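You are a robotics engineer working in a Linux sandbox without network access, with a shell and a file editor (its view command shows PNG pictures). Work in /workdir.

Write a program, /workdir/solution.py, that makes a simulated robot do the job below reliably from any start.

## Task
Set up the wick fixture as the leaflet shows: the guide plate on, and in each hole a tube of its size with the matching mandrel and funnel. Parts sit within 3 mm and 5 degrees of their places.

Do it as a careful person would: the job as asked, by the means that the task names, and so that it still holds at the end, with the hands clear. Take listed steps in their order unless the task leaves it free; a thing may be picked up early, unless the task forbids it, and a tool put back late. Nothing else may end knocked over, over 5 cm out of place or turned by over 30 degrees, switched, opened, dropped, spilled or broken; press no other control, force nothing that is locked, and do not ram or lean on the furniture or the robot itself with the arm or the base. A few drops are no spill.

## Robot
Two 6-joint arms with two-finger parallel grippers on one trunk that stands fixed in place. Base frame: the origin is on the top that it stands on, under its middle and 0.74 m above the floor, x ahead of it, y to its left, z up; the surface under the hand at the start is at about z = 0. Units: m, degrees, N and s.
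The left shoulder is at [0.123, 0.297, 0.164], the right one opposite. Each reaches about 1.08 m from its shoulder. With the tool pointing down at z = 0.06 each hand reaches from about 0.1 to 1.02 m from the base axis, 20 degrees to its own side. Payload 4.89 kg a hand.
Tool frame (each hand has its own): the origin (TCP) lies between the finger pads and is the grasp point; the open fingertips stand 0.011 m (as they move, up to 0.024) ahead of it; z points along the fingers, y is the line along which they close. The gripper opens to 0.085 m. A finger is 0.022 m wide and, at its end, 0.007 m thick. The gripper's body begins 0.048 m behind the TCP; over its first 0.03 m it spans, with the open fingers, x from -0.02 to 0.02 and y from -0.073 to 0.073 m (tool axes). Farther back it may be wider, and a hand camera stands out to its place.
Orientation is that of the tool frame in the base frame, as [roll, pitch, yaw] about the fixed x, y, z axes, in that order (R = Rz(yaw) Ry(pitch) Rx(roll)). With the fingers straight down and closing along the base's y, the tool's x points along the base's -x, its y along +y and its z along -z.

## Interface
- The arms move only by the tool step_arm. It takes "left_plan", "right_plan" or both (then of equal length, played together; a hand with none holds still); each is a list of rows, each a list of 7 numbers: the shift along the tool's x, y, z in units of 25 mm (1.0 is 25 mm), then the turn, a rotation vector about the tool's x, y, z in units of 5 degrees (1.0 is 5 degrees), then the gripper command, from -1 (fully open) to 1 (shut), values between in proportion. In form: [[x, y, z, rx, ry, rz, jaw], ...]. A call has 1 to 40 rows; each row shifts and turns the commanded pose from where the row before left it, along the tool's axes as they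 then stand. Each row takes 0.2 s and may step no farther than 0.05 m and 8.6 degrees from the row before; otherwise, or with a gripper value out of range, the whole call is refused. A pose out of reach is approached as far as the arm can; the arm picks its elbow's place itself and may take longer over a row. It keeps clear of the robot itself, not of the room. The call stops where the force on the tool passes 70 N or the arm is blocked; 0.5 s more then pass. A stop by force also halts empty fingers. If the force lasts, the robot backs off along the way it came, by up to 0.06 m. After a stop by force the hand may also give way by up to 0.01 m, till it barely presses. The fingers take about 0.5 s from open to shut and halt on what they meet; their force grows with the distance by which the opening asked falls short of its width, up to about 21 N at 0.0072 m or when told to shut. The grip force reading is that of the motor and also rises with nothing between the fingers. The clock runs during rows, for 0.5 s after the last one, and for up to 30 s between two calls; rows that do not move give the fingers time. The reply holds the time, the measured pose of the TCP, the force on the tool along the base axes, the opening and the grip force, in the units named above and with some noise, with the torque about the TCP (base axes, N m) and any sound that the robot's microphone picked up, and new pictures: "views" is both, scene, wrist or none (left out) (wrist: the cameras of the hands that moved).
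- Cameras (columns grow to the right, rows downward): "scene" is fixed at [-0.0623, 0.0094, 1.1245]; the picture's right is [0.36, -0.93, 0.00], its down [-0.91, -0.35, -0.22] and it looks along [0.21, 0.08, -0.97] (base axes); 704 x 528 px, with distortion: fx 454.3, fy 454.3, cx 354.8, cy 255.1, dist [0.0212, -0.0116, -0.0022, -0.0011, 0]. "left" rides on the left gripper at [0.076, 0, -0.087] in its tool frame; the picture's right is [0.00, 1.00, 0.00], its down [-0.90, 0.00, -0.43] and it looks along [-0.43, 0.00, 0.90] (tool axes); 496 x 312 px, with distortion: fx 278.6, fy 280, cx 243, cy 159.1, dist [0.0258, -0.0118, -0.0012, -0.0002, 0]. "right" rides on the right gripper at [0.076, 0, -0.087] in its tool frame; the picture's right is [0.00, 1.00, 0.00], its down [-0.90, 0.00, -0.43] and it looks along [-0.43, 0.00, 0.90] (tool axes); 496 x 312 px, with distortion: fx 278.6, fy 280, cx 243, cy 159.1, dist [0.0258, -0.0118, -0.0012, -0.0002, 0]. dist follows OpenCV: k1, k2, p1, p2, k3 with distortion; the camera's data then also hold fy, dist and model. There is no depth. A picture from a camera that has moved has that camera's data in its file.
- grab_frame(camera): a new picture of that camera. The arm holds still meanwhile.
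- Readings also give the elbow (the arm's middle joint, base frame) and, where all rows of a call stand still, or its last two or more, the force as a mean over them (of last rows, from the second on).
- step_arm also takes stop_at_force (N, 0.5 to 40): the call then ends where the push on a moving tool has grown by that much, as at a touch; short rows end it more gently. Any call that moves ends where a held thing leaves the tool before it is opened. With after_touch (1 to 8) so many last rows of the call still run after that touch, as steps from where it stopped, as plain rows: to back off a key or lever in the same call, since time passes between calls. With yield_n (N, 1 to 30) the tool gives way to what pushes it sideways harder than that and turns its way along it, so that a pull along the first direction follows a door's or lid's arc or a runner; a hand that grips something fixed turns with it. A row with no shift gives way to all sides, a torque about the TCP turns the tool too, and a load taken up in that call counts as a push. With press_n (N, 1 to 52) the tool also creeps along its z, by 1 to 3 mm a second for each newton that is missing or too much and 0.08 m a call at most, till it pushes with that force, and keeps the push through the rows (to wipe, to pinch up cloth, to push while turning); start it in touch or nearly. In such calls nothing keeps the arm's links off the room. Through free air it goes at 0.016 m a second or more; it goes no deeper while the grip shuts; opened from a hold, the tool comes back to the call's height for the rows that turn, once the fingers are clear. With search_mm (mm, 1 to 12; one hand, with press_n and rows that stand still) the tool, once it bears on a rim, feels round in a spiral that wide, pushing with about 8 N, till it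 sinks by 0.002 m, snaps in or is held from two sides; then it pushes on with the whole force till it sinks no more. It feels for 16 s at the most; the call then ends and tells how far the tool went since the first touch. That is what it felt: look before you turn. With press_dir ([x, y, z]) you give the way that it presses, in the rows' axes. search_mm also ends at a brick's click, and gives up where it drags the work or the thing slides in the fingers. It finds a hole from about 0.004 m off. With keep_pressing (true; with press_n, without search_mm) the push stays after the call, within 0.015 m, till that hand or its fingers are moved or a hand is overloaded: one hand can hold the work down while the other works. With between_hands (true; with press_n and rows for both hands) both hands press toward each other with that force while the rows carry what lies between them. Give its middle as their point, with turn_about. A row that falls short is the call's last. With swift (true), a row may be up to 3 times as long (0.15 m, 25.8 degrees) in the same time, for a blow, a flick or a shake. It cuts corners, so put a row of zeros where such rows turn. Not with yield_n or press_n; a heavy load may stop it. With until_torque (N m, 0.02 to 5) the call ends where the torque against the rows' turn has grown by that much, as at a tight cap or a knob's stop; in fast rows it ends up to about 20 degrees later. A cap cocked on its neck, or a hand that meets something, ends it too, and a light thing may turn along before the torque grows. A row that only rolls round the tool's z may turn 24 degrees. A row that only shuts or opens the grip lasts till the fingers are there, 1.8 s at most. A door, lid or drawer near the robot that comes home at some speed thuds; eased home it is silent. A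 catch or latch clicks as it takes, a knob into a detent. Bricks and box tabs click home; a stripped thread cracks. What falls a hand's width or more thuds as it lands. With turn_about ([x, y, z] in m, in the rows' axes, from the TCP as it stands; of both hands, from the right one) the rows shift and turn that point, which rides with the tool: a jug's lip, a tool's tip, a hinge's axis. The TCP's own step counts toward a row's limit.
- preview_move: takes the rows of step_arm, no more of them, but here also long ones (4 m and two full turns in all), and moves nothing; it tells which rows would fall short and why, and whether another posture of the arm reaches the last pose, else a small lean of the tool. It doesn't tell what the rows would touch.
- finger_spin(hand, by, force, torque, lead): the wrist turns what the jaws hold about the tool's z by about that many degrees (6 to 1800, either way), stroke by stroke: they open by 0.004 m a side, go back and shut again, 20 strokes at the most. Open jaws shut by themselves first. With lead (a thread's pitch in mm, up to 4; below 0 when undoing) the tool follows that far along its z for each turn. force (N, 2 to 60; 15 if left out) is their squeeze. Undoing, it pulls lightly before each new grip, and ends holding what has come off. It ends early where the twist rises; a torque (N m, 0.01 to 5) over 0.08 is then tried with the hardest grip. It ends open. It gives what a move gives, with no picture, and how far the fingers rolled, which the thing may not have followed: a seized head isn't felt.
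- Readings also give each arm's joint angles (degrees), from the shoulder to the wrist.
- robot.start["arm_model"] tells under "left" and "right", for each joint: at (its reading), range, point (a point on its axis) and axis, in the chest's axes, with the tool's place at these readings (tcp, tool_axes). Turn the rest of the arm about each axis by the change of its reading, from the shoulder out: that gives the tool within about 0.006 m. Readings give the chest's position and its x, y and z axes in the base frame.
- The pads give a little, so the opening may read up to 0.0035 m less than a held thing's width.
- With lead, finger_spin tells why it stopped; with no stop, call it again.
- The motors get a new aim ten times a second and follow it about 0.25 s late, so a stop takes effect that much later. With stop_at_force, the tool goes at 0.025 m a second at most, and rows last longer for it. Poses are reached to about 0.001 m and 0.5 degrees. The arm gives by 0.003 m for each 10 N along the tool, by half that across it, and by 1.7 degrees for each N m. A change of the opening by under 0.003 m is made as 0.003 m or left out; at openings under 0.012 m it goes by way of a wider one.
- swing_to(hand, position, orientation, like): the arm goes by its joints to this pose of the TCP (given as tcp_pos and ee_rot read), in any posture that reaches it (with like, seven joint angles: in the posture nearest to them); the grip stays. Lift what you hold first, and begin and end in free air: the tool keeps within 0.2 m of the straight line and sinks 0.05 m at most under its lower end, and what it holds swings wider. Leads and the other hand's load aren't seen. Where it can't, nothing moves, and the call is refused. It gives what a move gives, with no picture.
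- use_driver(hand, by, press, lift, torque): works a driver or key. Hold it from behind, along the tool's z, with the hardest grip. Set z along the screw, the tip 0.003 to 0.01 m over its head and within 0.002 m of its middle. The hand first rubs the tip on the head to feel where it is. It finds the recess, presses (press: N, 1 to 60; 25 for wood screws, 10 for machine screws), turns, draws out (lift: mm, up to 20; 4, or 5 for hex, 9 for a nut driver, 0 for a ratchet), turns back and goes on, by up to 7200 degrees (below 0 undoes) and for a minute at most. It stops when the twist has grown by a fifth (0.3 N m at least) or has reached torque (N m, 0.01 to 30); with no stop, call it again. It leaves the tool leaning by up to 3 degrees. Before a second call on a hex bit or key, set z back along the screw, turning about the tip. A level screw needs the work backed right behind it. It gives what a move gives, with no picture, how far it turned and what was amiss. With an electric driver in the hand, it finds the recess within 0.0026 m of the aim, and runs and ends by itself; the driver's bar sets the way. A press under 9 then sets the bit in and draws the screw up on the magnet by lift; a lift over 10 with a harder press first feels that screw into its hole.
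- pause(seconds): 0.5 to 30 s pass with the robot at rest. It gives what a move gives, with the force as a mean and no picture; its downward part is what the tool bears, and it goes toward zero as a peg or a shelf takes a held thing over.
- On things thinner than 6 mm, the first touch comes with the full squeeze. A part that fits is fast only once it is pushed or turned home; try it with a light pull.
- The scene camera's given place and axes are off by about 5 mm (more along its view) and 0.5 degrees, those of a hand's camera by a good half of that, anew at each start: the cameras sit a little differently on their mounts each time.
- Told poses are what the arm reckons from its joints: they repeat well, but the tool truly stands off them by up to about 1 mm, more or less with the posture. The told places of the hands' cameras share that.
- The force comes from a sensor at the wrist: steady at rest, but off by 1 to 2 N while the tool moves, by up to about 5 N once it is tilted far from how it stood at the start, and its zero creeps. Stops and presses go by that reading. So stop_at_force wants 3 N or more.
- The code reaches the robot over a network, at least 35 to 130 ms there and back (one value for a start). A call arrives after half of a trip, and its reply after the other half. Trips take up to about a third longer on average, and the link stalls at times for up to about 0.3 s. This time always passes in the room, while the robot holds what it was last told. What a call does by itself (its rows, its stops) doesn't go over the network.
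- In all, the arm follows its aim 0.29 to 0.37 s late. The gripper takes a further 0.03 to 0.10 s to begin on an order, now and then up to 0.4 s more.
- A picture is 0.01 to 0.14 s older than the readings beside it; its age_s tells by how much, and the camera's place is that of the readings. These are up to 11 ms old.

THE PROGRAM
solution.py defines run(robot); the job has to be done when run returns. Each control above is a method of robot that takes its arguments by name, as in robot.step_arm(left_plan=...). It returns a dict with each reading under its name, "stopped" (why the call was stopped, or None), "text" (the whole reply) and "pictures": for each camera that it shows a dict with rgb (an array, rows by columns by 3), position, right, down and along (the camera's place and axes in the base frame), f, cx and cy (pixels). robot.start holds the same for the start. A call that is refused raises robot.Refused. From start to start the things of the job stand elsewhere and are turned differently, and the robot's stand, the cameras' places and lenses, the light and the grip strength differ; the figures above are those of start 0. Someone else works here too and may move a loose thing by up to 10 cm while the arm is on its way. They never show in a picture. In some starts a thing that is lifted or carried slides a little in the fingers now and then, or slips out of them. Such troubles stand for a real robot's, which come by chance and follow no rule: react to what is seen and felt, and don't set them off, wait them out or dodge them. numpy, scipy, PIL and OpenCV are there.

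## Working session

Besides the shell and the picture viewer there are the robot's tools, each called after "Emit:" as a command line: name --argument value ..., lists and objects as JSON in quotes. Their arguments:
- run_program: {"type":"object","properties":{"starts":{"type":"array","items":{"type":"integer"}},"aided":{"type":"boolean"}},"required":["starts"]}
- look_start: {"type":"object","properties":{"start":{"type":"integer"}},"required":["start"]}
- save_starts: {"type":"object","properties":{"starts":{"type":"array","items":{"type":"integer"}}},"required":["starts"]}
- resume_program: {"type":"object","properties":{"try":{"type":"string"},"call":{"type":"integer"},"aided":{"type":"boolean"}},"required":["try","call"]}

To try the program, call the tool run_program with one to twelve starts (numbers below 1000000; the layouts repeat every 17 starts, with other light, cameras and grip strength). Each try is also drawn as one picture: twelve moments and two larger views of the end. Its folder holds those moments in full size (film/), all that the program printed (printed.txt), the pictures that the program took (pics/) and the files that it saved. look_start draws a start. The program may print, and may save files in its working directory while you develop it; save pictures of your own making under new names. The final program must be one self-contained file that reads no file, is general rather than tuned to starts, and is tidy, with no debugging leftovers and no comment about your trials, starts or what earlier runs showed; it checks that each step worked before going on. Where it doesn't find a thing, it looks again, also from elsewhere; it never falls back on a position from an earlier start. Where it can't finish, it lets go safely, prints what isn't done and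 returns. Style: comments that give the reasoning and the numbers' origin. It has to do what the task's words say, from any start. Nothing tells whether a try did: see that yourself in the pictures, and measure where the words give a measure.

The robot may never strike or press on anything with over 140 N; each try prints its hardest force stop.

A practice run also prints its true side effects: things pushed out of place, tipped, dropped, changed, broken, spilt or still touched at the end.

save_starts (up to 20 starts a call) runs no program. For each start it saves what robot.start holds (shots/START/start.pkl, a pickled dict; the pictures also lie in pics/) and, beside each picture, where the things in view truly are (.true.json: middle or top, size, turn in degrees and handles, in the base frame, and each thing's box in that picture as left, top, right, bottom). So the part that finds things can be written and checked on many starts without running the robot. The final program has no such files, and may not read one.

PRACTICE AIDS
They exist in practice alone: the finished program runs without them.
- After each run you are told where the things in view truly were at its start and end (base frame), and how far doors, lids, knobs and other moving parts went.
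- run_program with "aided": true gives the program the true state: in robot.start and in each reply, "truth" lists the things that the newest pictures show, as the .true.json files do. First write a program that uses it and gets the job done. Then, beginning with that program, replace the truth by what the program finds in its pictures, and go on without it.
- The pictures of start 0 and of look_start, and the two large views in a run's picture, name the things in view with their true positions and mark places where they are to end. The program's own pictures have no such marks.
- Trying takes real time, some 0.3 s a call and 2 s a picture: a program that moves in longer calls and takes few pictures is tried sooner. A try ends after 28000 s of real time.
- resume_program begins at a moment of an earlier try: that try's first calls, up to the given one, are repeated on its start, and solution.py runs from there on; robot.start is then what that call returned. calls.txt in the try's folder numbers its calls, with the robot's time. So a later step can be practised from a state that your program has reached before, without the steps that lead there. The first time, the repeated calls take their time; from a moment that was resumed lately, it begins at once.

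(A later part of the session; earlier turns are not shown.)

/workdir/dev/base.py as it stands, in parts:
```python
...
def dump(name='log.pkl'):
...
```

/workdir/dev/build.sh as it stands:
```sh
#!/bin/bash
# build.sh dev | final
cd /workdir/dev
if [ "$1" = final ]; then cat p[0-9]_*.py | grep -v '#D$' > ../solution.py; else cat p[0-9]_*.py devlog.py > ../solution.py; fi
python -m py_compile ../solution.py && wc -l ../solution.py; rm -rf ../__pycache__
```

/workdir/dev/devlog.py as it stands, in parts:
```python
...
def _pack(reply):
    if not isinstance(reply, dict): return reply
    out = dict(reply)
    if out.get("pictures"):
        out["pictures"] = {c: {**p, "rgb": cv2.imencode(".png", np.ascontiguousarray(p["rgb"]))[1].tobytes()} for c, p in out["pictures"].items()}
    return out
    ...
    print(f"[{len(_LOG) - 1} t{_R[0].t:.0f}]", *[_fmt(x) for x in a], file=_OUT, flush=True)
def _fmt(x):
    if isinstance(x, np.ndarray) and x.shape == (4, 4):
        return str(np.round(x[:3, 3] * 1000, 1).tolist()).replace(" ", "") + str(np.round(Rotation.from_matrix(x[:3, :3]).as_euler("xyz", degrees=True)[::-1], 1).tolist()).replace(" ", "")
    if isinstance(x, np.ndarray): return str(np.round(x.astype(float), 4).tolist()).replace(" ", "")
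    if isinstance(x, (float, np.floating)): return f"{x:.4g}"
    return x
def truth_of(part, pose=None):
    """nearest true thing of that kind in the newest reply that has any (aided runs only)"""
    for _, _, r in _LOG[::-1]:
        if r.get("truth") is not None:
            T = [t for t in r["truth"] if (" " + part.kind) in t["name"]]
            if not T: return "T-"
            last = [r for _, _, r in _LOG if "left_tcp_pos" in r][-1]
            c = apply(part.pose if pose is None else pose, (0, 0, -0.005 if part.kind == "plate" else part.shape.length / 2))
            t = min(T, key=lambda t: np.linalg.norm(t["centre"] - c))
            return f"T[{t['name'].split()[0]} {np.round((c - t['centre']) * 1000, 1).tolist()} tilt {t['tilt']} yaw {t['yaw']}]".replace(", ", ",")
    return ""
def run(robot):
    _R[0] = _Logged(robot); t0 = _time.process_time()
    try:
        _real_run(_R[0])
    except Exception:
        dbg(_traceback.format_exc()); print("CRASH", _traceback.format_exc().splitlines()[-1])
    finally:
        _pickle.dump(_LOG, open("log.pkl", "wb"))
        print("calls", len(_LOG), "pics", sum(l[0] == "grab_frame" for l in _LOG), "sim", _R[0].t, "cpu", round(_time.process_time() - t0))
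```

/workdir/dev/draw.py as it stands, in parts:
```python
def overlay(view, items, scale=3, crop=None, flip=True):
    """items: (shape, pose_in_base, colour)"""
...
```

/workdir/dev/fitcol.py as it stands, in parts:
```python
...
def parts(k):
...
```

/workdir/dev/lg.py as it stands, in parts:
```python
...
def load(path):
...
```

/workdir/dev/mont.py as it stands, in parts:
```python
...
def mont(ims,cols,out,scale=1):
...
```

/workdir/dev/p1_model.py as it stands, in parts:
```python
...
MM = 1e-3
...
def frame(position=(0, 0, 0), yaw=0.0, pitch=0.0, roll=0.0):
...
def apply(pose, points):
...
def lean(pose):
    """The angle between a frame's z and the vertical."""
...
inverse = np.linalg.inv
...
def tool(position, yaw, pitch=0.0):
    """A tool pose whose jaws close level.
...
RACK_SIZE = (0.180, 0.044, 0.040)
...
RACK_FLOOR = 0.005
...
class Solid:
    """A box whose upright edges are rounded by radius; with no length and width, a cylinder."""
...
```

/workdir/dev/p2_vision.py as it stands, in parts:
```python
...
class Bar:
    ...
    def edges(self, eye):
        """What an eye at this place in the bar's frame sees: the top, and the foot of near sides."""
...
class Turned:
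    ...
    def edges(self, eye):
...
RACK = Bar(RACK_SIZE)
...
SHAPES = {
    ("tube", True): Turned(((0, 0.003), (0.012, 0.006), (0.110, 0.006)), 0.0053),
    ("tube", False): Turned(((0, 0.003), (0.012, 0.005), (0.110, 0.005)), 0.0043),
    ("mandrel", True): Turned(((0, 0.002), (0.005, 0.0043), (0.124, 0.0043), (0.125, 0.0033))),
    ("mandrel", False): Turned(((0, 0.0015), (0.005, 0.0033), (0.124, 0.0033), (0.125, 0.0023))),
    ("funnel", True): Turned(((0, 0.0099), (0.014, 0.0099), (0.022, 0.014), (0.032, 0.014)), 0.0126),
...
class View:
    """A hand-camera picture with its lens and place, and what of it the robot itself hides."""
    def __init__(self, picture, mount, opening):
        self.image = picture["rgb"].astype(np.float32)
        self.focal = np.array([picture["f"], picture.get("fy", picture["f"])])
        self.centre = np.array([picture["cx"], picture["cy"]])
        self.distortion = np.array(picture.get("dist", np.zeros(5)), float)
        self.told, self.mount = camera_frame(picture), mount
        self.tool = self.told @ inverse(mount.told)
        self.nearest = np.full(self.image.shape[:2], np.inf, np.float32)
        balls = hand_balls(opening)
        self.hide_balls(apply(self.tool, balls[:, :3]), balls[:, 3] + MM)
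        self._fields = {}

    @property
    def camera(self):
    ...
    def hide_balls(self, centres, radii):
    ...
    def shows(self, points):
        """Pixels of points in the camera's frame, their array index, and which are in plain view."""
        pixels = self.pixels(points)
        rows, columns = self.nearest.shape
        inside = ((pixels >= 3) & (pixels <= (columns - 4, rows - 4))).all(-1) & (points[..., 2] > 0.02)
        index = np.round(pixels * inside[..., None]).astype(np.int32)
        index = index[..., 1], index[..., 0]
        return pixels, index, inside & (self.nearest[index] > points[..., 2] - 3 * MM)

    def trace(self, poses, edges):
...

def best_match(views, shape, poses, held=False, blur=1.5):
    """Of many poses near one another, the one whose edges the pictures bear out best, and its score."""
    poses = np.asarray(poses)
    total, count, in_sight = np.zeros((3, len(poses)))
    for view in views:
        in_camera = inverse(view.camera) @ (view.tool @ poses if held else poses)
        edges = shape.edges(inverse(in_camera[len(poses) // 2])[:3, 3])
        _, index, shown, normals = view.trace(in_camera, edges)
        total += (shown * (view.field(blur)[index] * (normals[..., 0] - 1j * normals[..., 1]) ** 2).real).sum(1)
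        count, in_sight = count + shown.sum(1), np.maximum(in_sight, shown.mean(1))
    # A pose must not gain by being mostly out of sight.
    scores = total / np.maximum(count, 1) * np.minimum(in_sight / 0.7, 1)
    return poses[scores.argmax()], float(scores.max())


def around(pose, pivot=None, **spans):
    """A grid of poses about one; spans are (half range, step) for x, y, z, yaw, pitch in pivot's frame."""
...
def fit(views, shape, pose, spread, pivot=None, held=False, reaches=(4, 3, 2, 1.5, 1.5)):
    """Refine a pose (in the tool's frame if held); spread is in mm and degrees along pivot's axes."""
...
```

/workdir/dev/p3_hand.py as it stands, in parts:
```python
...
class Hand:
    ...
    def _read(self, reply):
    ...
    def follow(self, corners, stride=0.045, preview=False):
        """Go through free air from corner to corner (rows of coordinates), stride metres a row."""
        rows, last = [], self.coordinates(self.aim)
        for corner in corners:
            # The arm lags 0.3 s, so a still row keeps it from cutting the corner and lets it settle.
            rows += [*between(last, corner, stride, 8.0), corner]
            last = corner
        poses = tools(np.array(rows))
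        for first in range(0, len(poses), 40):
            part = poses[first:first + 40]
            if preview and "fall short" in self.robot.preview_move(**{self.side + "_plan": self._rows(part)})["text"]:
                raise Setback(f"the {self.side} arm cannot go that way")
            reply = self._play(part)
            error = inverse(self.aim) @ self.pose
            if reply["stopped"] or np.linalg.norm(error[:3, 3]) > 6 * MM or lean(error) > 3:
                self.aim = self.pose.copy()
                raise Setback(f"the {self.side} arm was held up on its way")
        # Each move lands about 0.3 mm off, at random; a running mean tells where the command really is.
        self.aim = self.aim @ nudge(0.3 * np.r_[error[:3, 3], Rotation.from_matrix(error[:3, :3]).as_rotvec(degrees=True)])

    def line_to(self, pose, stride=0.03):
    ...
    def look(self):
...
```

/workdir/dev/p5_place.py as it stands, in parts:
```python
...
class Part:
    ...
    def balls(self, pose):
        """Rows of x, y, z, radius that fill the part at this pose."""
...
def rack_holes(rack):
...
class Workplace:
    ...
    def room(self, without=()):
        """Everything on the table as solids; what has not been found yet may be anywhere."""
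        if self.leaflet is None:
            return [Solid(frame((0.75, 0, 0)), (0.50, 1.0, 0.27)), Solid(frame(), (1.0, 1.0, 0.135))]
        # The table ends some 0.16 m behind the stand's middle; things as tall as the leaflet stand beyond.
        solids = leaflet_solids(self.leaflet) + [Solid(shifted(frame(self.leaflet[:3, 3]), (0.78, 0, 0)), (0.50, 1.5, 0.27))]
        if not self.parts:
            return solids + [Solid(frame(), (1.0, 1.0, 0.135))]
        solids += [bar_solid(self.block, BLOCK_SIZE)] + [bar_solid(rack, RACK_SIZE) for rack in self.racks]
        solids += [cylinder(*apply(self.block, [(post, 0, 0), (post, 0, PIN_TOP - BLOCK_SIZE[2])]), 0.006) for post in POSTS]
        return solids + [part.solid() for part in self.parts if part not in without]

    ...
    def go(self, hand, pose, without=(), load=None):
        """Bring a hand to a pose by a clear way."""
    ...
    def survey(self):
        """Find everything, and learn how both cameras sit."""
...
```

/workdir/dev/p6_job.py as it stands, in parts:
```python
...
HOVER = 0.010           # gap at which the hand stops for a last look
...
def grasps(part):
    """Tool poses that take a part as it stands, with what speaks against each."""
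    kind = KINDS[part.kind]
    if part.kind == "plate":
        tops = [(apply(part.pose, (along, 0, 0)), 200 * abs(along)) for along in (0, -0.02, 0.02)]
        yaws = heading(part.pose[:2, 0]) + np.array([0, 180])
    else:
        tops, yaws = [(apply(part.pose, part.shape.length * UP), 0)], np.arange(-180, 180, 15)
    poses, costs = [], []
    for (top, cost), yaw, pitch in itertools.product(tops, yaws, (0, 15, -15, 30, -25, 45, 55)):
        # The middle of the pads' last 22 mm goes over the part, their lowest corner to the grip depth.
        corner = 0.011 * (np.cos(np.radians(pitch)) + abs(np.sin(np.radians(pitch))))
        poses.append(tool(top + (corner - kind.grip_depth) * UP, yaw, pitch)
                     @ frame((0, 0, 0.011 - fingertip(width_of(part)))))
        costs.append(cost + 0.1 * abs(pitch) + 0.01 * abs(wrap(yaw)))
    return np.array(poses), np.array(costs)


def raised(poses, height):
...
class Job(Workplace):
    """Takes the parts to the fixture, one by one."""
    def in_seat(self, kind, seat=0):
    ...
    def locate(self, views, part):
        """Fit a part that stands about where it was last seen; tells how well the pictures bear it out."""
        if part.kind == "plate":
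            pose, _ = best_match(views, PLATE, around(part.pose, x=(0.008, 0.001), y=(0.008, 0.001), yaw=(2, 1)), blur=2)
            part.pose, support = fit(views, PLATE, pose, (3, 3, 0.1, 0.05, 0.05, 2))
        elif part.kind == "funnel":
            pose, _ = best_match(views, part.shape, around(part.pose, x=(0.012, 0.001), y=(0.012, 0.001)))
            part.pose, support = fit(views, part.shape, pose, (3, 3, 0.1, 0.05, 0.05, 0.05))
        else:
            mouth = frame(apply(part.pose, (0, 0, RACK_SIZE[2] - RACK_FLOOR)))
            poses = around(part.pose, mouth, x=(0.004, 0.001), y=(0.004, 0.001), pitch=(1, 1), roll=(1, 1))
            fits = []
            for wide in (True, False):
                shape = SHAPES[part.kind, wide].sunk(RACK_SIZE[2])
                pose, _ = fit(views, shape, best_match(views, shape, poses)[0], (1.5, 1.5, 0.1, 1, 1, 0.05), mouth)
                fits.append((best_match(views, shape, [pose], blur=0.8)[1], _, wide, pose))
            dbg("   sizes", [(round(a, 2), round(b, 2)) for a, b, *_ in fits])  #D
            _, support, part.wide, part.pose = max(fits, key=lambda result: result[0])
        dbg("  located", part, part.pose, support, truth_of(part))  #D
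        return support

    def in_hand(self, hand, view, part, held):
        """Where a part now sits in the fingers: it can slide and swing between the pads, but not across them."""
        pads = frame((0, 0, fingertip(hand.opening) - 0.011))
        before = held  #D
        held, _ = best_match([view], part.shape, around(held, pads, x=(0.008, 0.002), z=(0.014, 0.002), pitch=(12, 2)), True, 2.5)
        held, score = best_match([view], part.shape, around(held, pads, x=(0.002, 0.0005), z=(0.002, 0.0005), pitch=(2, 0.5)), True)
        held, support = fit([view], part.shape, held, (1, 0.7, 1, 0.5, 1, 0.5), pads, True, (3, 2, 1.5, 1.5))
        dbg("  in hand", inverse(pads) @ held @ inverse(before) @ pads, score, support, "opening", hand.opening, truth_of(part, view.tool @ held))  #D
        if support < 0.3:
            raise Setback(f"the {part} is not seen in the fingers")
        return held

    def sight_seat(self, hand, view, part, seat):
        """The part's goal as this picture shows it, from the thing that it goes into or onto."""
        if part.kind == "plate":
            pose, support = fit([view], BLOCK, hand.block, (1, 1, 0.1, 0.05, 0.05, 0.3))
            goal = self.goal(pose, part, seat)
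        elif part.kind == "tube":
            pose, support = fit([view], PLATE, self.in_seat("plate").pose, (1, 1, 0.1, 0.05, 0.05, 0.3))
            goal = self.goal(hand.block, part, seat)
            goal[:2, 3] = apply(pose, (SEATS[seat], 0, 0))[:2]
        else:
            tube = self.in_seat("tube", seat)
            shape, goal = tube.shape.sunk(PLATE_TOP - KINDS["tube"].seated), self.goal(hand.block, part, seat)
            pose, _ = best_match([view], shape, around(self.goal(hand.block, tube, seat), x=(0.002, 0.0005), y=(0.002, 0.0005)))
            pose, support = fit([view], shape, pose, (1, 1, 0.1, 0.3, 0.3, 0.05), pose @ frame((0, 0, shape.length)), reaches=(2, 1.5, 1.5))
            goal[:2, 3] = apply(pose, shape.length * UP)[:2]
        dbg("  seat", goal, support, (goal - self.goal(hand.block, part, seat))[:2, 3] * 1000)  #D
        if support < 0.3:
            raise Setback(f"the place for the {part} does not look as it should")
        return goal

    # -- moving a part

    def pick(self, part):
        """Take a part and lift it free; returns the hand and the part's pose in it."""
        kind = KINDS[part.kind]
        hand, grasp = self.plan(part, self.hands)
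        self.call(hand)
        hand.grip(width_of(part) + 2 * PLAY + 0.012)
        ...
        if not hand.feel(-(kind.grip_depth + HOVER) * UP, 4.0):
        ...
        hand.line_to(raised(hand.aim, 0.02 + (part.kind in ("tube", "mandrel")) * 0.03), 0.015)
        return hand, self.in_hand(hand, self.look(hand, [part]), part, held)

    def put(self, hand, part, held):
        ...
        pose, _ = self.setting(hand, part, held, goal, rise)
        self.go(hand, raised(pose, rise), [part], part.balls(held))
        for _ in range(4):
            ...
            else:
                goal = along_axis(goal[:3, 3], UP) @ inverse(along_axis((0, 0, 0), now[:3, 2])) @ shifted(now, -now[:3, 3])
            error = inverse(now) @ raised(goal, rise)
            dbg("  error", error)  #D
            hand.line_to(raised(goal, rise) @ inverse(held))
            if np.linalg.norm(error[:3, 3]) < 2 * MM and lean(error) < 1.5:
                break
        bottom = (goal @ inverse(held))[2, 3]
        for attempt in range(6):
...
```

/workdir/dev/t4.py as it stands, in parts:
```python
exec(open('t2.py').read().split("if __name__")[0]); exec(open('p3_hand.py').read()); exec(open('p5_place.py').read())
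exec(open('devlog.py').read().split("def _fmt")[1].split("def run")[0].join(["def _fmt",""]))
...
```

```bash
cd /workdir/runs; cat $(ls -d 010*)/debug.txt | cut -c1-220 | head -120
```

```text
[2 t2] Traceback (most recent call last):
  File "solution.py", line 1347, in run
    _real_run(_R[0])
    ~~~~~~~~~^^^^^^^
  File "solution.py", line 1291, in run
    job.survey()
    ~~~~~~~~~~^^
  File "solution.py", line 977, in survey
    views += self.look_round(hand, stations)
             ~~~~~~~~~~~~~~~^^^^^^^^^^^^^^^^
  File "solution.py", line 960, in look_round
    self.call(hand)
    ~~~~~~~~~^^^^^^
  File "solution.py", line 944, in call
    self.park(self.other(hand))
    ~~~~~~~~~^^^^^^^^^^^^^^^^^^
  File "solution.py", line 940, in park
    self.go(hand, pose)
    ~~~~~~~^^^^^^^^^^^^
  File "solution.py", line 934, in go
    raise Setback(f"the {hand.side} arm finds no clear way")
<run_path>.Setback: the right arm finds no clear way
```

```bash
cd /workdir/dev; python - <<'E'
s=open('p5_place.py').read()
s=s.replace("return [Solid(frame((0.75, 0, 0)), (0.50, 1.0, 0.27)), Solid(frame(), (1.0, 1.0, 0.135))]","return [Solid(frame((0.80, 0, 0)), (0.45, 1.0, 0.27))]")
s=s.replace('''        if not self.parts:
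            return solids + [Solid(frame(), (1.0, 1.0, 0.135))]
''','''        if not self.parts:
            return solids       # till the parts are found, the hands stay above the tallest of them
''')
open('p5_place.py','w').write(s)
E
wc -l p?_*.py; ./build.sh dev
```

```text
  270 p1_model.py
  299 p2_vision.py
  150 p3_hand.py
  107 p4_search.py
  221 p5_place.py
  249 p6_job.py
 1296 total
1352 ../solution.py
```

Emit:
run_program --starts '[18]' --aided true

```text
start 18: the program ran to its end; ended at 149 s after 124 calls; force stops 0; side effects: wick tube2 is still touched; picture: runs/011_start18/film.png
truly, at the start (base frame, m): guide plate middle [0.172, 0.247, 0.005], turned 133.0 degrees; wide copper tube middle [0.4, 0.273, 0.06], turned -90.0 degrees; thick mandrel middle [0.4, -0.242, 0.068], turned -90.0 degrees; wide funnel middle [0.256, 0.042, 0.016], turned 47.0 degrees; narrow copper tube middle [0.4, 0.317, 0.06], turned -90.0 degrees; thin mandrel middle [0.4, -0.334, 0.068], turned -90.0 degrees; narrow funnel middle [0.204, -0.263, 0.016], turned -136.0 degrees; narrow copper tube middle [0.4, 0.182, 0.06], turned -90.0 degrees; thin mandrel middle [0.401, -0.378, 0.068], turned -90.0 degrees; narrow funnel middle [0.321, -0.408, 0.016], turned 20.0 degrees; wide copper tube middle [0.4, 0.228, 0.06], turned -90.0 degrees; thick mandrel middle [0.4, -0.287, 0.068], turned -90.0 degrees; wide funnel middle [0.579, -0.28, 0.016], turned -96.0 degrees; wick leaflet middle [0.573, 0.029, 0.133], turned -86.0 degrees
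truly, at the end (base frame, m): guide plate middle [0.34, -0.03, 0.068], turned 90.0 degrees; thick mandrel middle [0.4, -0.242, 0.068], turned -90.0 degrees; wide funnel middle [0.256, 0.042, 0.016], turned 47.0 degrees; thin mandrel middle [0.4, -0.334, 0.068], turned -90.0 degrees; narrow copper tube middle [0.335, -0.052, 0.094], turned -46.0 degrees; thin mandrel middle [0.401, -0.378, 0.068], turned -90.0 degrees; narrow funnel middle [0.321, -0.408, 0.016], turned 20.0 degrees; thick mandrel middle [0.4, -0.287, 0.068], turned -90.0 degrees; wide funnel middle [0.579, -0.28, 0.016], turned -96.0 degrees; wick leaflet middle [0.573, 0.029, 0.133], turned -86.0 degrees
CRASH <run_path>.Setback: the narrow tube does not go home
calls 125 pics 32 sim 149.1 cpu 10
```

```bash
cd /workdir/runs; cat $(ls -d 011*)/debug.txt | cut -c1-220 | head -90
```

```text
[30 t25] leaflet [475.0,20.0,0.0][3.0,0.0,0.0] 0.7081
[30 t25] block [337.0,-33.0,30.0][91.0,-0.0,0.0] 0.6073
[48 t43] calibrated right 6 [339.4,-30.8,30.0][89.9,0.0,-0.0] 0.9729 [3.8,0.2,4.0][0.1,0.0,-0.3]
[68 t64] calibrated left 6 [339.3,-30.7,30.1][89.9,0.0,-0.0] 0.9705 [-3.3,-0.2,-1.7][-0.2,-0.2,-0.3]
[68 t64] racks [0.8045,0.5344,0.0525,0.0215,0.0045,0.0042] [400.0,248.0,40.0][90.0,-0.0,0.0] [400.0,-310.0,40.0][90.0,-0.0,0.0] [0.25987759232521057, 0.034940361976623535]
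[68 t64] plate [172.0,245.0,10.0][133.0,-0.0,0.0] [0.73, 0.41, 0.29]
[68 t64] funnel True [0.577,-0.28] 0.4393
[68 t64] funnel True [0.253,0.044] 0.342
[68 t64] funnel False [0.319,-0.409] 0.4615
[68 t64] funnel False [0.202,-0.265] 0.4389
[68 t64] plan guide plate left 2.869 [0.1741,0.2428,0.0274] [-47.0,15.0,0.0]
[72 t71]   located guide plate [172.0,246.5,10.0][132.5,0.0,-0.0] 0.9868 T[guide [0.0,-0.5,0.0] tilt 0 yaw 133.0]
[72 t71] plan guide plate left 2.874 [0.1741,0.2443,0.0275] [-47.4652,15.0,0.0]
[76 t73]   located guide plate [172.1,246.8,10.1][132.5,0.0,-0.0] 0.9439 T[guide [0.1,-0.2,0.1] tilt 0 yaw 133.0]
[76 t73]   located guide plate [172.0,246.7,10.1][132.5,0.0,-0.0] 0.9807 T[guide [0.0,-0.3,0.1] tilt 0 yaw 133.0]
[79 t78] gripped 0.036 [0.1,-0.6,0.3] [-0.3055,-0.3916,-0.1746]
[81 t79]   in hand [1.3,-0.8,-0.9][-0.0,-0.9,0.1] 0.4049 0.9412 opening 0.036 T[guide [0.0,-0.3,0.7] tilt 0 yaw 133.0]
[84 t82]   in hand [-0.2,-0.0,0.3][-0.0,0.3,-0.0] 0.52 0.9419 opening 0.036 T[guide [-0.3,-0.3,0.3] tilt 1 yaw 90.0]
[84 t82]   seat [339.5,-30.7,72.1][89.9,0.0,-0.0] 0.619 [0.1568,-0.0004]
[84 t82]   error [1.6,-0.8,-0.2][0.2,0.1,0.4]
[86 t85]   feel False 20.28 [0.3,-0.8,-2.5] 0.036
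[87 t86]   feel False 20.38 [0.5,-0.4,-2.2] 0.036
[87 t86] STOPPED stopped in row 2 (left hand): it sank and bears again, or is held from two sides; the commanded pose is now the measured one
[88 t90]   search 0.3751 [0.2341,1.4659] [0.3,-0.3,-1.8] 0.036
[89 t91]   feel False 0.4751 [0.1,-0.8,-2.0] 0.036
[92 t94] check guide plate [0.6,-0.4,0.8][-0.2,-0.1,-0.0] 1 T[guide [-0.5,-0.7,0.1] tilt 0 yaw 90.0]
[92 t94] plan wide tube left 0.8689 [0.4,0.1805,0.112] [45.0,0.0,0.0]
[96 t99]    sizes [(0.34, 0.69), (0.68, 0.82)]
[96 t99]   located narrow tube [400.4,185.6,5.0][90.0,-1.7,-0.2] 0.8167 T[narrow [0.2,2.0,0.0] tilt 0 yaw -90.0]
[96 t99] plan narrow tube left 0.451 [0.4,0.1824,0.112] [-45.0,0.0,-0.0]
[100 t104]    sizes [(0.33, 0.41), (0.72, 0.78)]
[100 t104]   located narrow tube [401.2,182.0,5.0][90.0,-0.1,-0.7] 0.7833 T[narrow [0.6,-0.2,0.0] tilt 0 yaw -90.0]
[100 t104]    sizes [(0.32, 0.49), (0.7, 0.79)]
[100 t104]   located narrow tube [398.9,183.9,5.0][90.0,-0.9,0.5] 0.7917 T[narrow [-0.6,1.1,0.0] tilt 0 yaw -90.0]
[103 t109] gripped 0.01 [0.2,-0.1,0.8] [0.1082,0.1523,-0.0314]
[105 t111]   in hand [-9.4,0.0,13.9][-0.0,7.3,0.3] 0.6229 0.6277 opening 0.01 T[narrow [2.8,-3.6,-13.9] tilt 0 yaw -90.0]
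[108 t114]   in hand [-4.4,0.1,4.8][-0.0,-3.1,0.2] 0.8887 0.8561 opening 0.01 T[narrow [13.9,0.3,-16.6] tilt 8 yaw -45.0]
[108 t114]   seat [339.5,-52.8,8.1][89.9,0.0,-0.0] 0.9174 [0.1952,0.4277]
[108 t114]   error [8.1,6.5,4.2][-0.0,-2.5,2.2]
[110 t115]   in hand [1.3,0.1,-2.3][-0.0,3.2,0.1] 0.8133 0.7537 opening 0.01 T[narrow [7.9,-0.3,-15.5] tilt 5 yaw -45.0]
[110 t115]   seat [339.4,-52.8,8.1][89.9,0.0,-0.0] 0.88 [0.1599,0.3667]
[110 t115]   error [-5.5,-5.3,-1.1][-0.0,2.1,-2.5]
[112 t116]   in hand [-2.2,0.3,2.9][-0.1,-3.0,0.1] 0.8961 0.7154 opening 0.01 T[narrow [13.8,0.2,-16.7] tilt 8 yaw -46.0]
[112 t116]   seat [339.3,-52.7,8.1][89.9,0.0,-0.0] 0.905 [0.0036,0.5033]
[112 t116]   error [6.0,6.0,1.2][-0.0,-2.1,2.3]
[114 t118]   in hand [-0.8,0.1,-2.3][-0.0,4.2,0.2] 0.7741 0.7099 opening 0.01 T[narrow [9.8,-0.0,-16.5] tilt 6 yaw -45.0]
[114 t118]   seat [339.5,-52.6,8.1][89.9,0.0,-0.0] 0.8904 [0.2141,0.5587]
[114 t118]   error [-5.9,-4.9,-1.0][-0.1,2.9,-2.8]
[116 t122]   feel False 36 [0.7,0.2,0.9] 0.01
[117 t123]   feel False 36.1 [1.0,0.1,0.3] 0.01
[117 t123] STOPPED stopped in row 2 (left hand): it sank and bears again, or is held from two sides; the commanded pose is now the measured one
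[118 t129]   search 29.1 [2.1112,0.6777] [0.6,0.0,0.9] 0.01
[119 t130]   feel False 29.1 [0.5,-0.1,0.6] 0.01
[120 t131]   feel False 29.2 [0.2,-0.1,1.0] 0.01
[120 t131] STOPPED stopped in row 2 (left hand): it sank and bears again, or is held from two sides; the commanded pose is now the measured one
[121 t143]   search 22.5 [6.1086,0.5592] [0.8,0.1,0.7] 0.01
[122 t144]   feel False 22.2 [0.7,0.3,0.4] 0.01
[123 t145]   feel False 21.6 [0.6,0.1,-0.3] 0.01
[123 t145] STOPPED stopped in row 2 (left hand): it sank and bears again, or is held from two sides; the commanded pose is now the measured one
[124 t149]   search 14.9 [8.3692,0.6471] [1.8,-0.4,1.3] 0.01
[124 t149] Traceback (most recent call last):
  File "solution.py", line 1347, in run
    _real_run(_R[0])
    ~~~~~~~~~^^^^^^^
  File "solution.py", line 1294, in run
    job.put(*[(hand, part, held) for hand, held in [job.pick(part)]][0])
    ~~~~~~~^^^^^^^^^^^^^^^^^^^^^^^^^^^^^^^^^^^^^^^^^^^^^^^^^^^^^^^^^^^^^
  File "solution.py", line 1276, in put
    raise Setback(f"the {part} does not go home")
<run_path>.Setback: the narrow tube does not go home
```

```bash
cd /workdir/dev; cat > rp.py <<'E'
# offline tools: replay a log through the current code
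import glob,sys,time,lg
for f in sorted(glob.glob('/workdir/dev/p[0-9]_*.py')): exec(compile(open(f).read(),f,'exec'))
exec(open('/workdir/dev/draw.py').read())
from mont import mont
_src=open('/workdir/dev/devlog.py').read(); exec(_src[_src.index('def _fmt'):_src.index('def run(')])
_LOG=[]; QUIET=[False]
def dbg(*a):
    if not QUIET[0]: print(f'[{len(_LOG)-1}]',*[_fmt(x) for x in a])
class End(Exception): pass
class Replay:
    class Refused(Exception): pass
    def __init__(s,L,stop=10**9): s.L=L; s.start=L[0][2]; _LOG[:]=L[:1]; s.stop=stop
    def __getattr__(s,name):
        def call(**kw):
            if name=='preview_move' and s.L[len(_LOG)][0]!=name: return {'text':''}
            while name!='preview_move' and s.L[len(_LOG)][0]=='preview_move': _LOG.append(s.L[len(_LOG)])
            i=len(_LOG)
            if i>=min(len(s.L),s.stop+1) or s.L[i][0]!=name: raise End(f'{i} {name}')
            _LOG.append(s.L[i]); return s.L[i][2]
        return call
def rp(r,s):
    a,b,c=r[s+'_ee_rot']; return frame(r[s+'_tcp_pos'],c,b,a)
def ctx(name):
    """job after the survey (cached), and the log"""
    import pickle,os
    L=lg.load(name); job=Job(Replay(L)); c=f'/workdir/tmp/ctx_{name}.pkl'
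    if os.path.exists(c):
        fx,bl,job.leaflet,job.block,job.racks,pp=pickle.load(open(c,'rb')); job.parts=[Part(*p) for p in pp]
        for h,f,b in zip(job.hands,fx,bl): h.mount.fix=f; h.block=b
    else:
        QUIET[0]=True; job.survey(); QUIET[0]=False
        pickle.dump(([h.mount.fix for h in job.hands],[h.block for h in job.hands],job.leaflet,job.block,job.racks,[(p.kind,p.wide,p.pose) for p in job.parts]),open(c,'wb'))
    return job,L
def view_at(job,L,i):
    side=L[i][1]['camera']; h=job.hands[side=='right']; last=[r for _,_,r in L[:i] if 'left_tcp_pos' in r][-1]
    for k in job.hands: k._read(last)
    _LOG[:]=L[:i+1]
    v=View(L[i][2]['pictures'][side],h.mount,h.opening); v.hand=h; return v
def true_pose(L,i,kind,near):
    T=[t for t in L[i][2]['truth'] if ' '+kind in t['name']]; t=min(T,key=lambda t:np.linalg.norm(np.array(t['centre'])-near)); return t
G,R_,Y=(0,255,0),(0,0,255),(0,255,255)
E
cat > t5.py <<'E'
exec(open('rp.py').read())
job,L=ctx('011'); ims=[]
for i in (96,100,105,108):
    v=view_at(job,L,i); t=true_pose(L,i,'tube',v.tool[:3,3]-[0,0,0.05]); P=frame(np.array(t['centre'])-[0,0,0.055])
    im=overlay(v,[(SHAPES['tube',False],P,G)],3,flip=False)
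    m=cv2.resize((v.nearest<1).astype(np.uint8),None,fx=3,fy=3,interpolation=0); c,_=cv2.findContours(m,cv2.RETR_LIST,cv2.CHAIN_APPROX_NONE); cv2.drawContours(im,c,-1,R_,1)
    ims.append(np.ascontiguousarray(im[::-1,::-1][:720,540:980]))
mont(ims,4,'../tmp/m.png')
E
python t5.py
```

```text
(no output)
```

View /workdir/tmp/m.png

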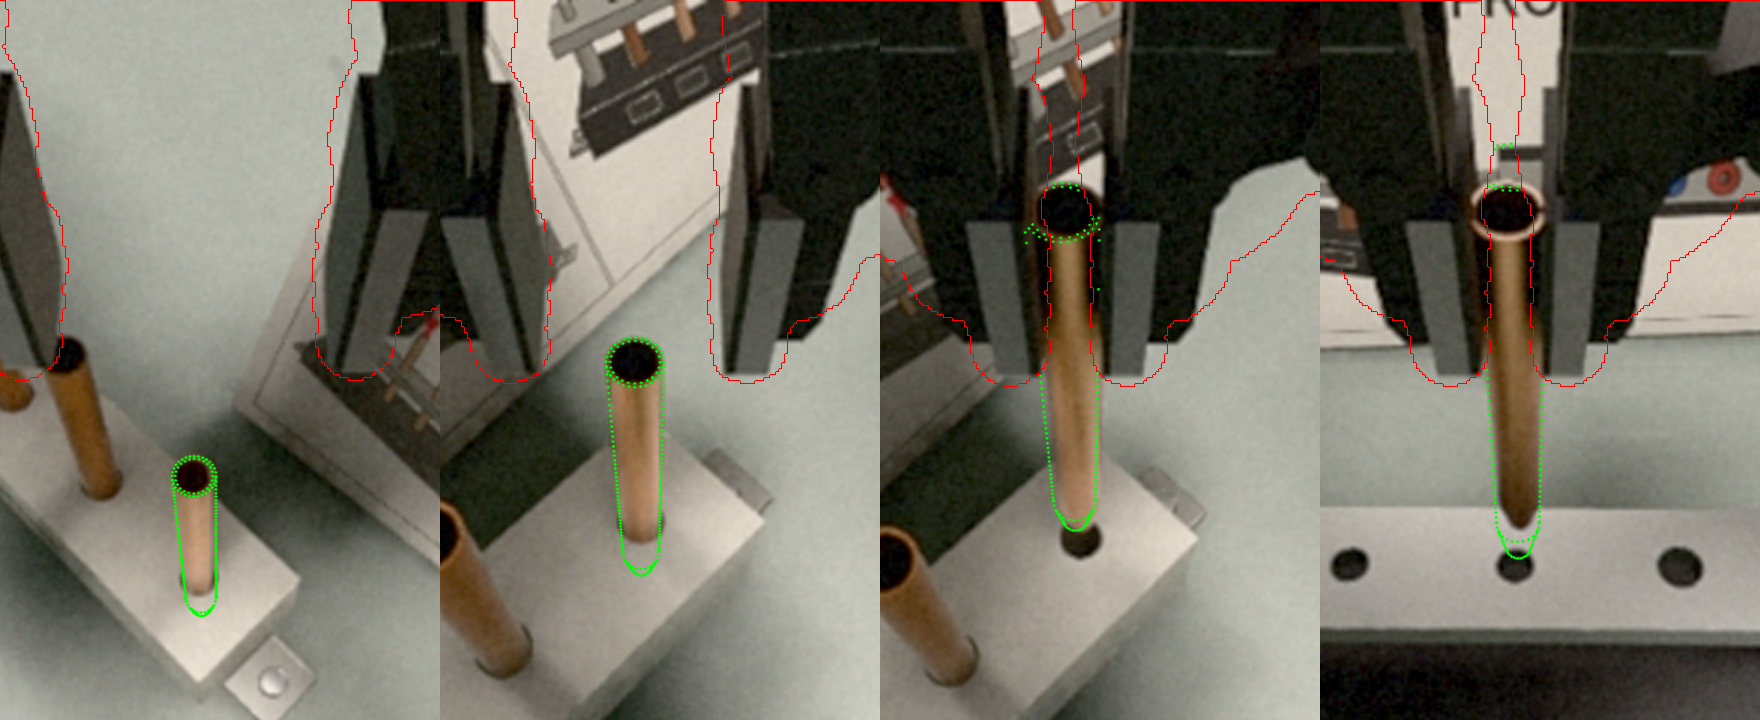

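```bash
cd /workdir/dev; python - <<'E'
s=open('p2_vision.py').read()
s=s.replace('''        self.hide_balls(apply(self.tool, balls[:, :3]), balls[:, 3] + MM)
''','''        self.hide_balls(apply(self.tool, balls[:, :3]), balls[:, 3] + MM)
        self.fingers, self.nearest = self.nearest, np.full_like(self.nearest, np.inf)
        self.opening = opening
''')
s=s.replace('''        return pixels, index, inside & (self.nearest[index] > points[..., 2] - 3 * MM)
''','''        depth = points[..., 2] - 3 * MM
        # The camera looks along the gap between the pads, so the fingers hide nothing in it.
        in_gap = np.abs(points @ (self.mount.told @ self.mount.fix)[1, :3]) < self.opening / 2 + 2 * MM
        return pixels, index, inside & (self.nearest[index] > depth) & (in_gap | (self.fingers[index] > depth))
''')
s=s.replace('''def best_match(views, shape, poses, held=False, blur=1.5):
    """Of many poses near one another, the one whose edges the pictures bear out best, and its score."""
''','''def best_match(views, shape, poses, held=False, blur=1.5, stay=0.0):
    """Of many poses near one another, the one whose edges the pictures bear out best, and its score.

    stay is the score that a pose loses for each metre that it lies from the middle one.
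    """
''')
s=s.replace('''    return poses[scores.argmax()], float(scores.max())''','''    moved = (poses - poses[len(poses) // 2])[:, :3] @ np.column_stack([edges[::10, :3], np.ones(len(edges[::10]))]).T
    best = np.argmax(scores - stay * np.linalg.norm(moved, axis=1).mean(1))
    return poses[best], float(scores[best])''')
s=s.replace('''        in_gap = np.abs(points @ (self.mount.told @ self.mount.fix)[1, :3]) < self.opening / 2 + 2 * MM
''','''        in_gap = np.abs(apply(self.mount.told @ self.mount.fix, points)[..., 1]) < self.opening / 2 + 1.5 * MM
''')
open('p2_vision.py','w').write(s)
s=open('p6_job.py').read()
a=s.index("            mouth = frame(apply(part.pose"); b=s.index("            fits = []")
s=s[:a]+'''            # One picture cannot tell how far off a thin rod is; the hole that it stands in can.
            rack = min(self.racks, key=lambda rack: np.linalg.norm((rack - part.pose)[:2, 3]))
            rack, _ = best_match(views, RACK, around(rack, x=(0.004, 0.001), y=(0.004, 0.001), yaw=(1, 1)))
            rack, _ = fit(views, RACK, rack, (2, 2, 0.1, 0.05, 0.05, 1), reaches=(3, 2, 1.5))
            hole = min(rack_holes(rack), key=lambda hole: np.linalg.norm((hole - part.pose)[:2, 3]))
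            mouth = hole @ frame((0, 0, RACK_SIZE[2] - RACK_FLOOR))
            poses = around(hole, mouth, pitch=(3, 0.5), roll=(3, 0.5))
            dbg("   rack", rack, _)  #D
'''+s[b:]
s=s.replace("(1.5, 1.5, 0.1, 1, 1, 0.05), mouth)","(0.4, 0.4, 0.1, 1, 1, 0.05), mouth, reaches=(3, 2, 1.5))")
s=s.replace("pitch=(12, 2)), True, 2.5)","pitch=(12, 2)), True, 2, 10)").replace("pitch=(2, 0.5)), True)","pitch=(2, 0.5)), True, 1.2, 10)")
open('p6_job.py','w').write(s)
E
cat > t5.py <<'E'
exec(open('rp.py').read())
job,L=ctx('011'); ims=[]
p=job.parts[0]
V=[view_at(job,L,i) for i in (96,100)]
for vs in (V[:1],V[1:],V): job.locate(vs,p)
held=inverse(rp(L[103][2],'left'))@p.pose
for i in (105,108,110,112,114):
    v=view_at(job,L,i); held=job.in_hand(v.hand,v,p,held)
    im=overlay(v,[(p.shape,v.tool@held,G)],3,flip=False)
    ims.append(np.ascontiguousarray(im[::-1,::-1][100:620,640:860]))
mont(ims,5,'../tmp/m.png')
E
python t5.py
```

```text
[100]    rack [399.5,249.3,40.0][89.9,-0.0,0.0] 0.9291
[100]    sizes [(0.36, 0.42), (0.67, 0.78)]
[100]   located narrow tube [399.5,181.5,5.0][90.0,0.3,0.2] 0.7833 T[narrow [-0.3,-0.2,0.0] tilt 0 yaw -90.0]
[100]    rack [399.7,249.4,40.0][90.0,0.0,0.0] 0.9083
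[100]    sizes [(0.34, 0.39), (0.74, 0.8)]
[100]   located narrow tube [399.5,182.1,5.0][90.0,-0.1,0.5] 0.8 T[narrow [-0.0,-0.0,-0.0] tilt 0 yaw -90.0]
[100]    rack [399.7,249.4,40.0][90.0,-0.0,0.0] 0.9084
[100]    sizes [(0.33, 0.51), (0.71, 0.82)]
[100]   located narrow tube [399.8,181.7,5.0][90.0,0.2,0.1] 0.825 T[narrow [-0.1,-0.1,0.0] tilt 0 yaw -90.0]
[105]   in hand [-2.1,0.1,4.2][-0.0,6.1,-0.0] 0.6298 0.7263 opening 0.01 T[narrow [-1.0,-0.1,-4.5] tilt 0 yaw -90.0]
[108]   in hand [-1.4,0.1,1.9][-0.0,-4.4,0.2] 0.7658 0.9048 opening 0.01 T[narrow [4.5,0.1,-5.7] tilt 8 yaw -45.0]
[110]   in hand [-2.6,0.1,2.7][-0.0,4.8,0.2] 0.7212 0.7684 opening 0.01 T[narrow [3.0,-0.5,-8.4] tilt 5 yaw -45.0]
[112]   in hand [-1.9,0.2,2.1][-0.0,-3.0,-0.1] 0.8038 0.8942 opening 0.01 T[narrow [7.8,0.1,-9.5] tilt 8 yaw -46.0]
[114]   in hand [-3.7,0.0,4.2][-0.0,4.8,0.1] 0.7173 0.6895 opening 0.01 T[narrow [7.6,-0.1,-14.8] tilt 6 yaw -45.0]
```

```bash
cd /workdir/dev; cat > t5.py <<'E'
exec(open('rp.py').read())
job,L=ctx('011'); ims=[]
p=job.parts[0]; QUIET[0]=True
V=[view_at(job,L,i) for i in (96,100)]
job.locate(V,p); QUIET[0]=False
held0=inverse(rp(L[103][2],'left'))@p.pose
for i in (105,108,110):
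    v=view_at(job,L,i); held=job.in_hand(v.hand,v,p,held0); print(best_match([v],p.shape,[held0],True,1.2)[1])
    for it in ([],[(p.shape,v.tool@held0,G)],[(p.shape,v.tool@held,Y)]):
        im=overlay(v,it,5,flip=False)
        ims.append(np.ascontiguousarray(im[::-1,::-1][260:940,1145:1335]))
mont(ims,9,'../tmp/m.png')
E
python t5.py
```

```text
[105]   in hand [-2.1,0.1,4.2][-0.0,6.1,-0.0] 0.6298 0.7263 opening 0.01 T[narrow [-1.0,-0.1,-4.5] tilt 0 yaw -90.0]
0.4793312427905155
[108]   in hand [0.3,-0.1,0.4][-0.0,0.3,0.0] 0.7647 0.9312 opening 0.01 T[narrow [0.5,-0.0,-0.7] tilt 8 yaw -45.0]
0.6840510597638148
[110]   in hand [1.7,-0.2,0.2][-0.0,3.7,0.4] 0.692 0.7778 opening 0.01 T[narrow [-3.6,-1.1,-0.4] tilt 5 yaw -45.0]
0.6067824908468494
```

View /workdir/tmp/m.png

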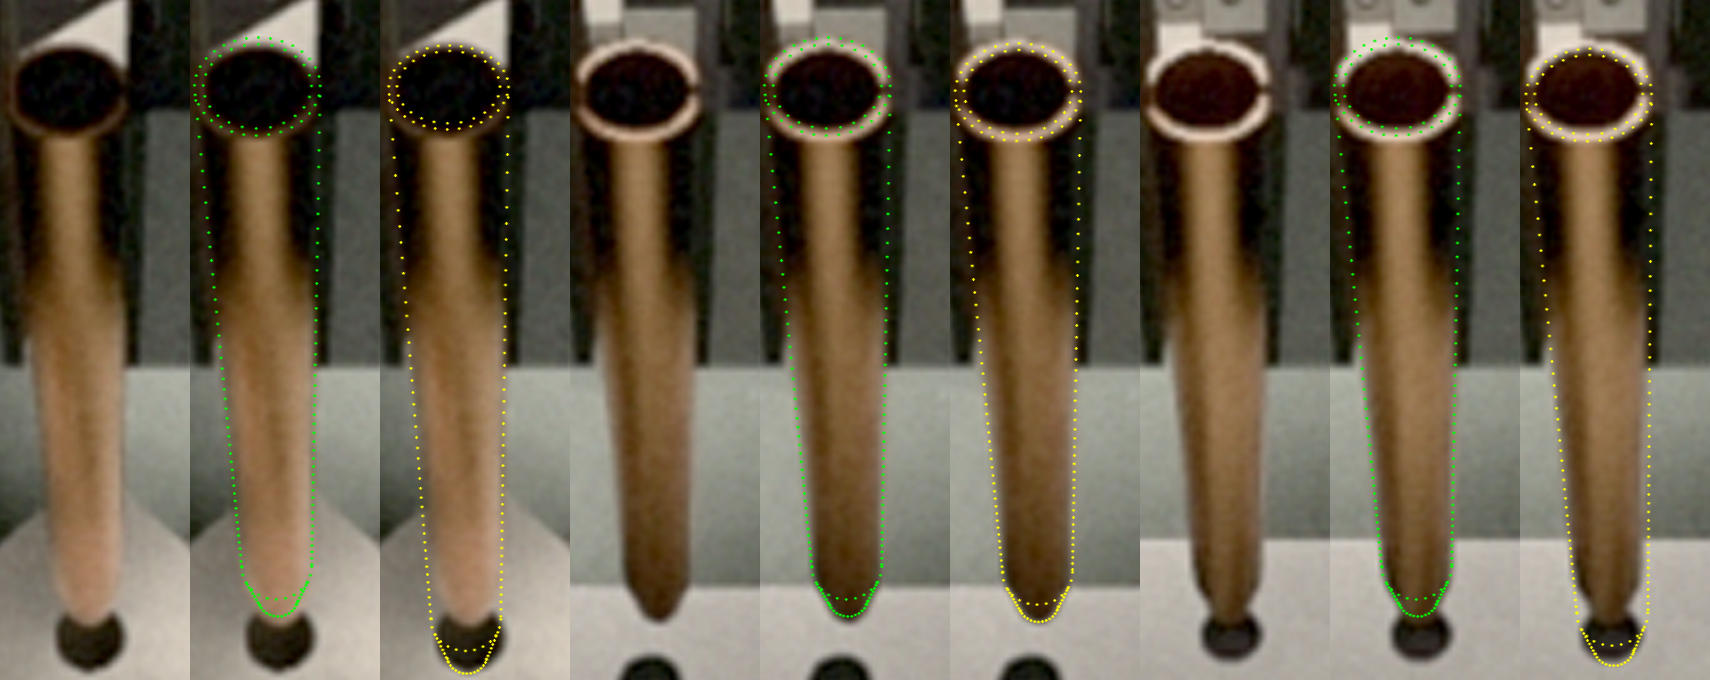

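```bash
cd /workdir/dev; python - <<'E'
s=open('p6_job.py').read()
s=s.replace("def in_hand(self, hand, view, part, held):","def in_hand(self, hand, views, part, held):")
s=s.replace("best_match([view], part.shape, around(held","best_match(views, part.shape, around(held").replace("fit([view], part.shape, held,","fit(views, part.shape, held,")
s=s.replace("truth_of(part, view.tool @ held))","truth_of(part, views[-1].tool @ held))")
s=s.replace("def sight_seat(self, hand, view, part, seat):","def sight_seat(self, hand, views, part, seat):")
a=s.index("    def sight_seat"); b=s.index("    # -- moving a part")
s=s[:a]+s[a:b].replace("[view]","views")+s[b:]
s=s.replace("return hand, self.in_hand(hand, self.look(hand, [part]), part, held)","return hand, held")
a=s.index("        self.go(hand, raised(pose, rise), [part], part.balls(held))"); b=s.index("            if part.kind == \"plate\":\n                goal = goal @")
s=s[:a]+'''        for _ in range(3):
            # Two pictures from either side of the seat: the part stays put in them while all
            # behind it shifts, so that a hole in line with it cannot pass for its tip.
            views = []
            for aside in (-0.012, 0.012):
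                self.go(hand, raised(pose, rise + HOVER) @ frame((0, aside, 0)), [part], part.balls(held))
                views.append(self.look(hand, [part, self.in_seat("tube", seat)]))
            held = self.in_hand(hand, views, part, held)
            for view in views:
                balls = part.balls(view.tool @ held)
                view.hide_balls(balls[:, :3], balls[:, 3])
            goal = self.sight_seat(hand, views, part, seat)
            now = pose @ held
'''+s[b:]
s=s.replace('''            error = inverse(now) @ raised(goal, rise)
            dbg("  error", error)  #D
            hand.line_to(raised(goal, rise) @ inverse(held))
            if np.linalg.norm(error[:3, 3]) < 2 * MM and lean(error) < 1.5:
                break
''','''            error, pose = inverse(now) @ goal, goal @ inverse(held)
            dbg("  error", error)  #D
            if np.linalg.norm(error[:3, 3]) < 4 * MM and lean(error) < 2:
                break
        hand.line_to(raised(pose, rise))
''')
open('p6_job.py','w').write(s)
E
./build.sh dev
```

```text
1373 ../solution.py
```

Emit:
run_program --starts '[18]' --aided true

```text
start 18: the program ran to its end; ended at 454 s after 309 calls; force stops 0; side effects: wick mandrel3 is still touched; picture: runs/012_start18/film.png
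truly, at the start (base frame, m): guide plate middle [0.172, 0.247, 0.005], turned 133.0 degrees; wide copper tube middle [0.4, 0.273, 0.06], turned -90.0 degrees; thick mandrel middle [0.4, -0.242, 0.068], turned -90.0 degrees; wide funnel middle [0.256, 0.042, 0.016], turned 47.0 degrees; narrow copper tube middle [0.4, 0.317, 0.06], turned -90.0 degrees; thin mandrel middle [0.4, -0.334, 0.068], turned -90.0 degrees; narrow funnel middle [0.204, -0.263, 0.016], turned -136.0 degrees; narrow copper tube middle [0.4, 0.182, 0.06], turned -90.0 degrees; thin mandrel middle [0.401, -0.378, 0.068], turned -90.0 degrees; narrow funnel middle [0.321, -0.408, 0.016], turned 20.0 degrees; wide copper tube middle [0.4, 0.228, 0.06], turned -90.0 degrees; thick mandrel middle [0.4, -0.287, 0.068], turned -90.0 degrees; wide funnel middle [0.579, -0.28, 0.016], turned -96.0 degrees; wick leaflet middle [0.573, 0.029, 0.133], turned -86.0 degrees
truly, at the end (base frame, m): guide plate middle [0.341, -0.03, 0.067], turned 90.0 degrees; wide copper tube middle [0.34, 0.038, 0.063], turned -135.0 degrees; thick mandrel middle [0.4, -0.242, 0.068], turned -90.0 degrees; wide funnel middle [0.256, 0.042, 0.016], turned 47.0 degrees; narrow copper tube middle [0.34, -0.007, 0.063], turned -135.0 degrees; thin mandrel middle [0.34, -0.007, 0.083], turned -180.0 degrees; narrow funnel middle [0.204, -0.263, 0.016], turned -136.0 degrees; narrow copper tube middle [0.34, -0.052, 0.063], turned -45.0 degrees; thin mandrel middle [0.453, 0.007, 0.004], turned 27.0 degrees; narrow funnel middle [0.321, -0.408, 0.016], turned 20.0 degrees; wide copper tube middle [0.34, -0.098, 0.063], turned 169.0 degrees; thick mandrel middle [0.315, -0.097, 0.092], turned -78.0 degrees; wide funnel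 middle [0.579, -0.28, 0.016], turned -96.0 degrees; wick leaflet middle [0.573, 0.029, 0.133], turned -86.0 degrees
CRASH <run_path>.Setback: the wide mandrel does not go home
calls 310 pics 67 sim 453.7 cpu 22
```

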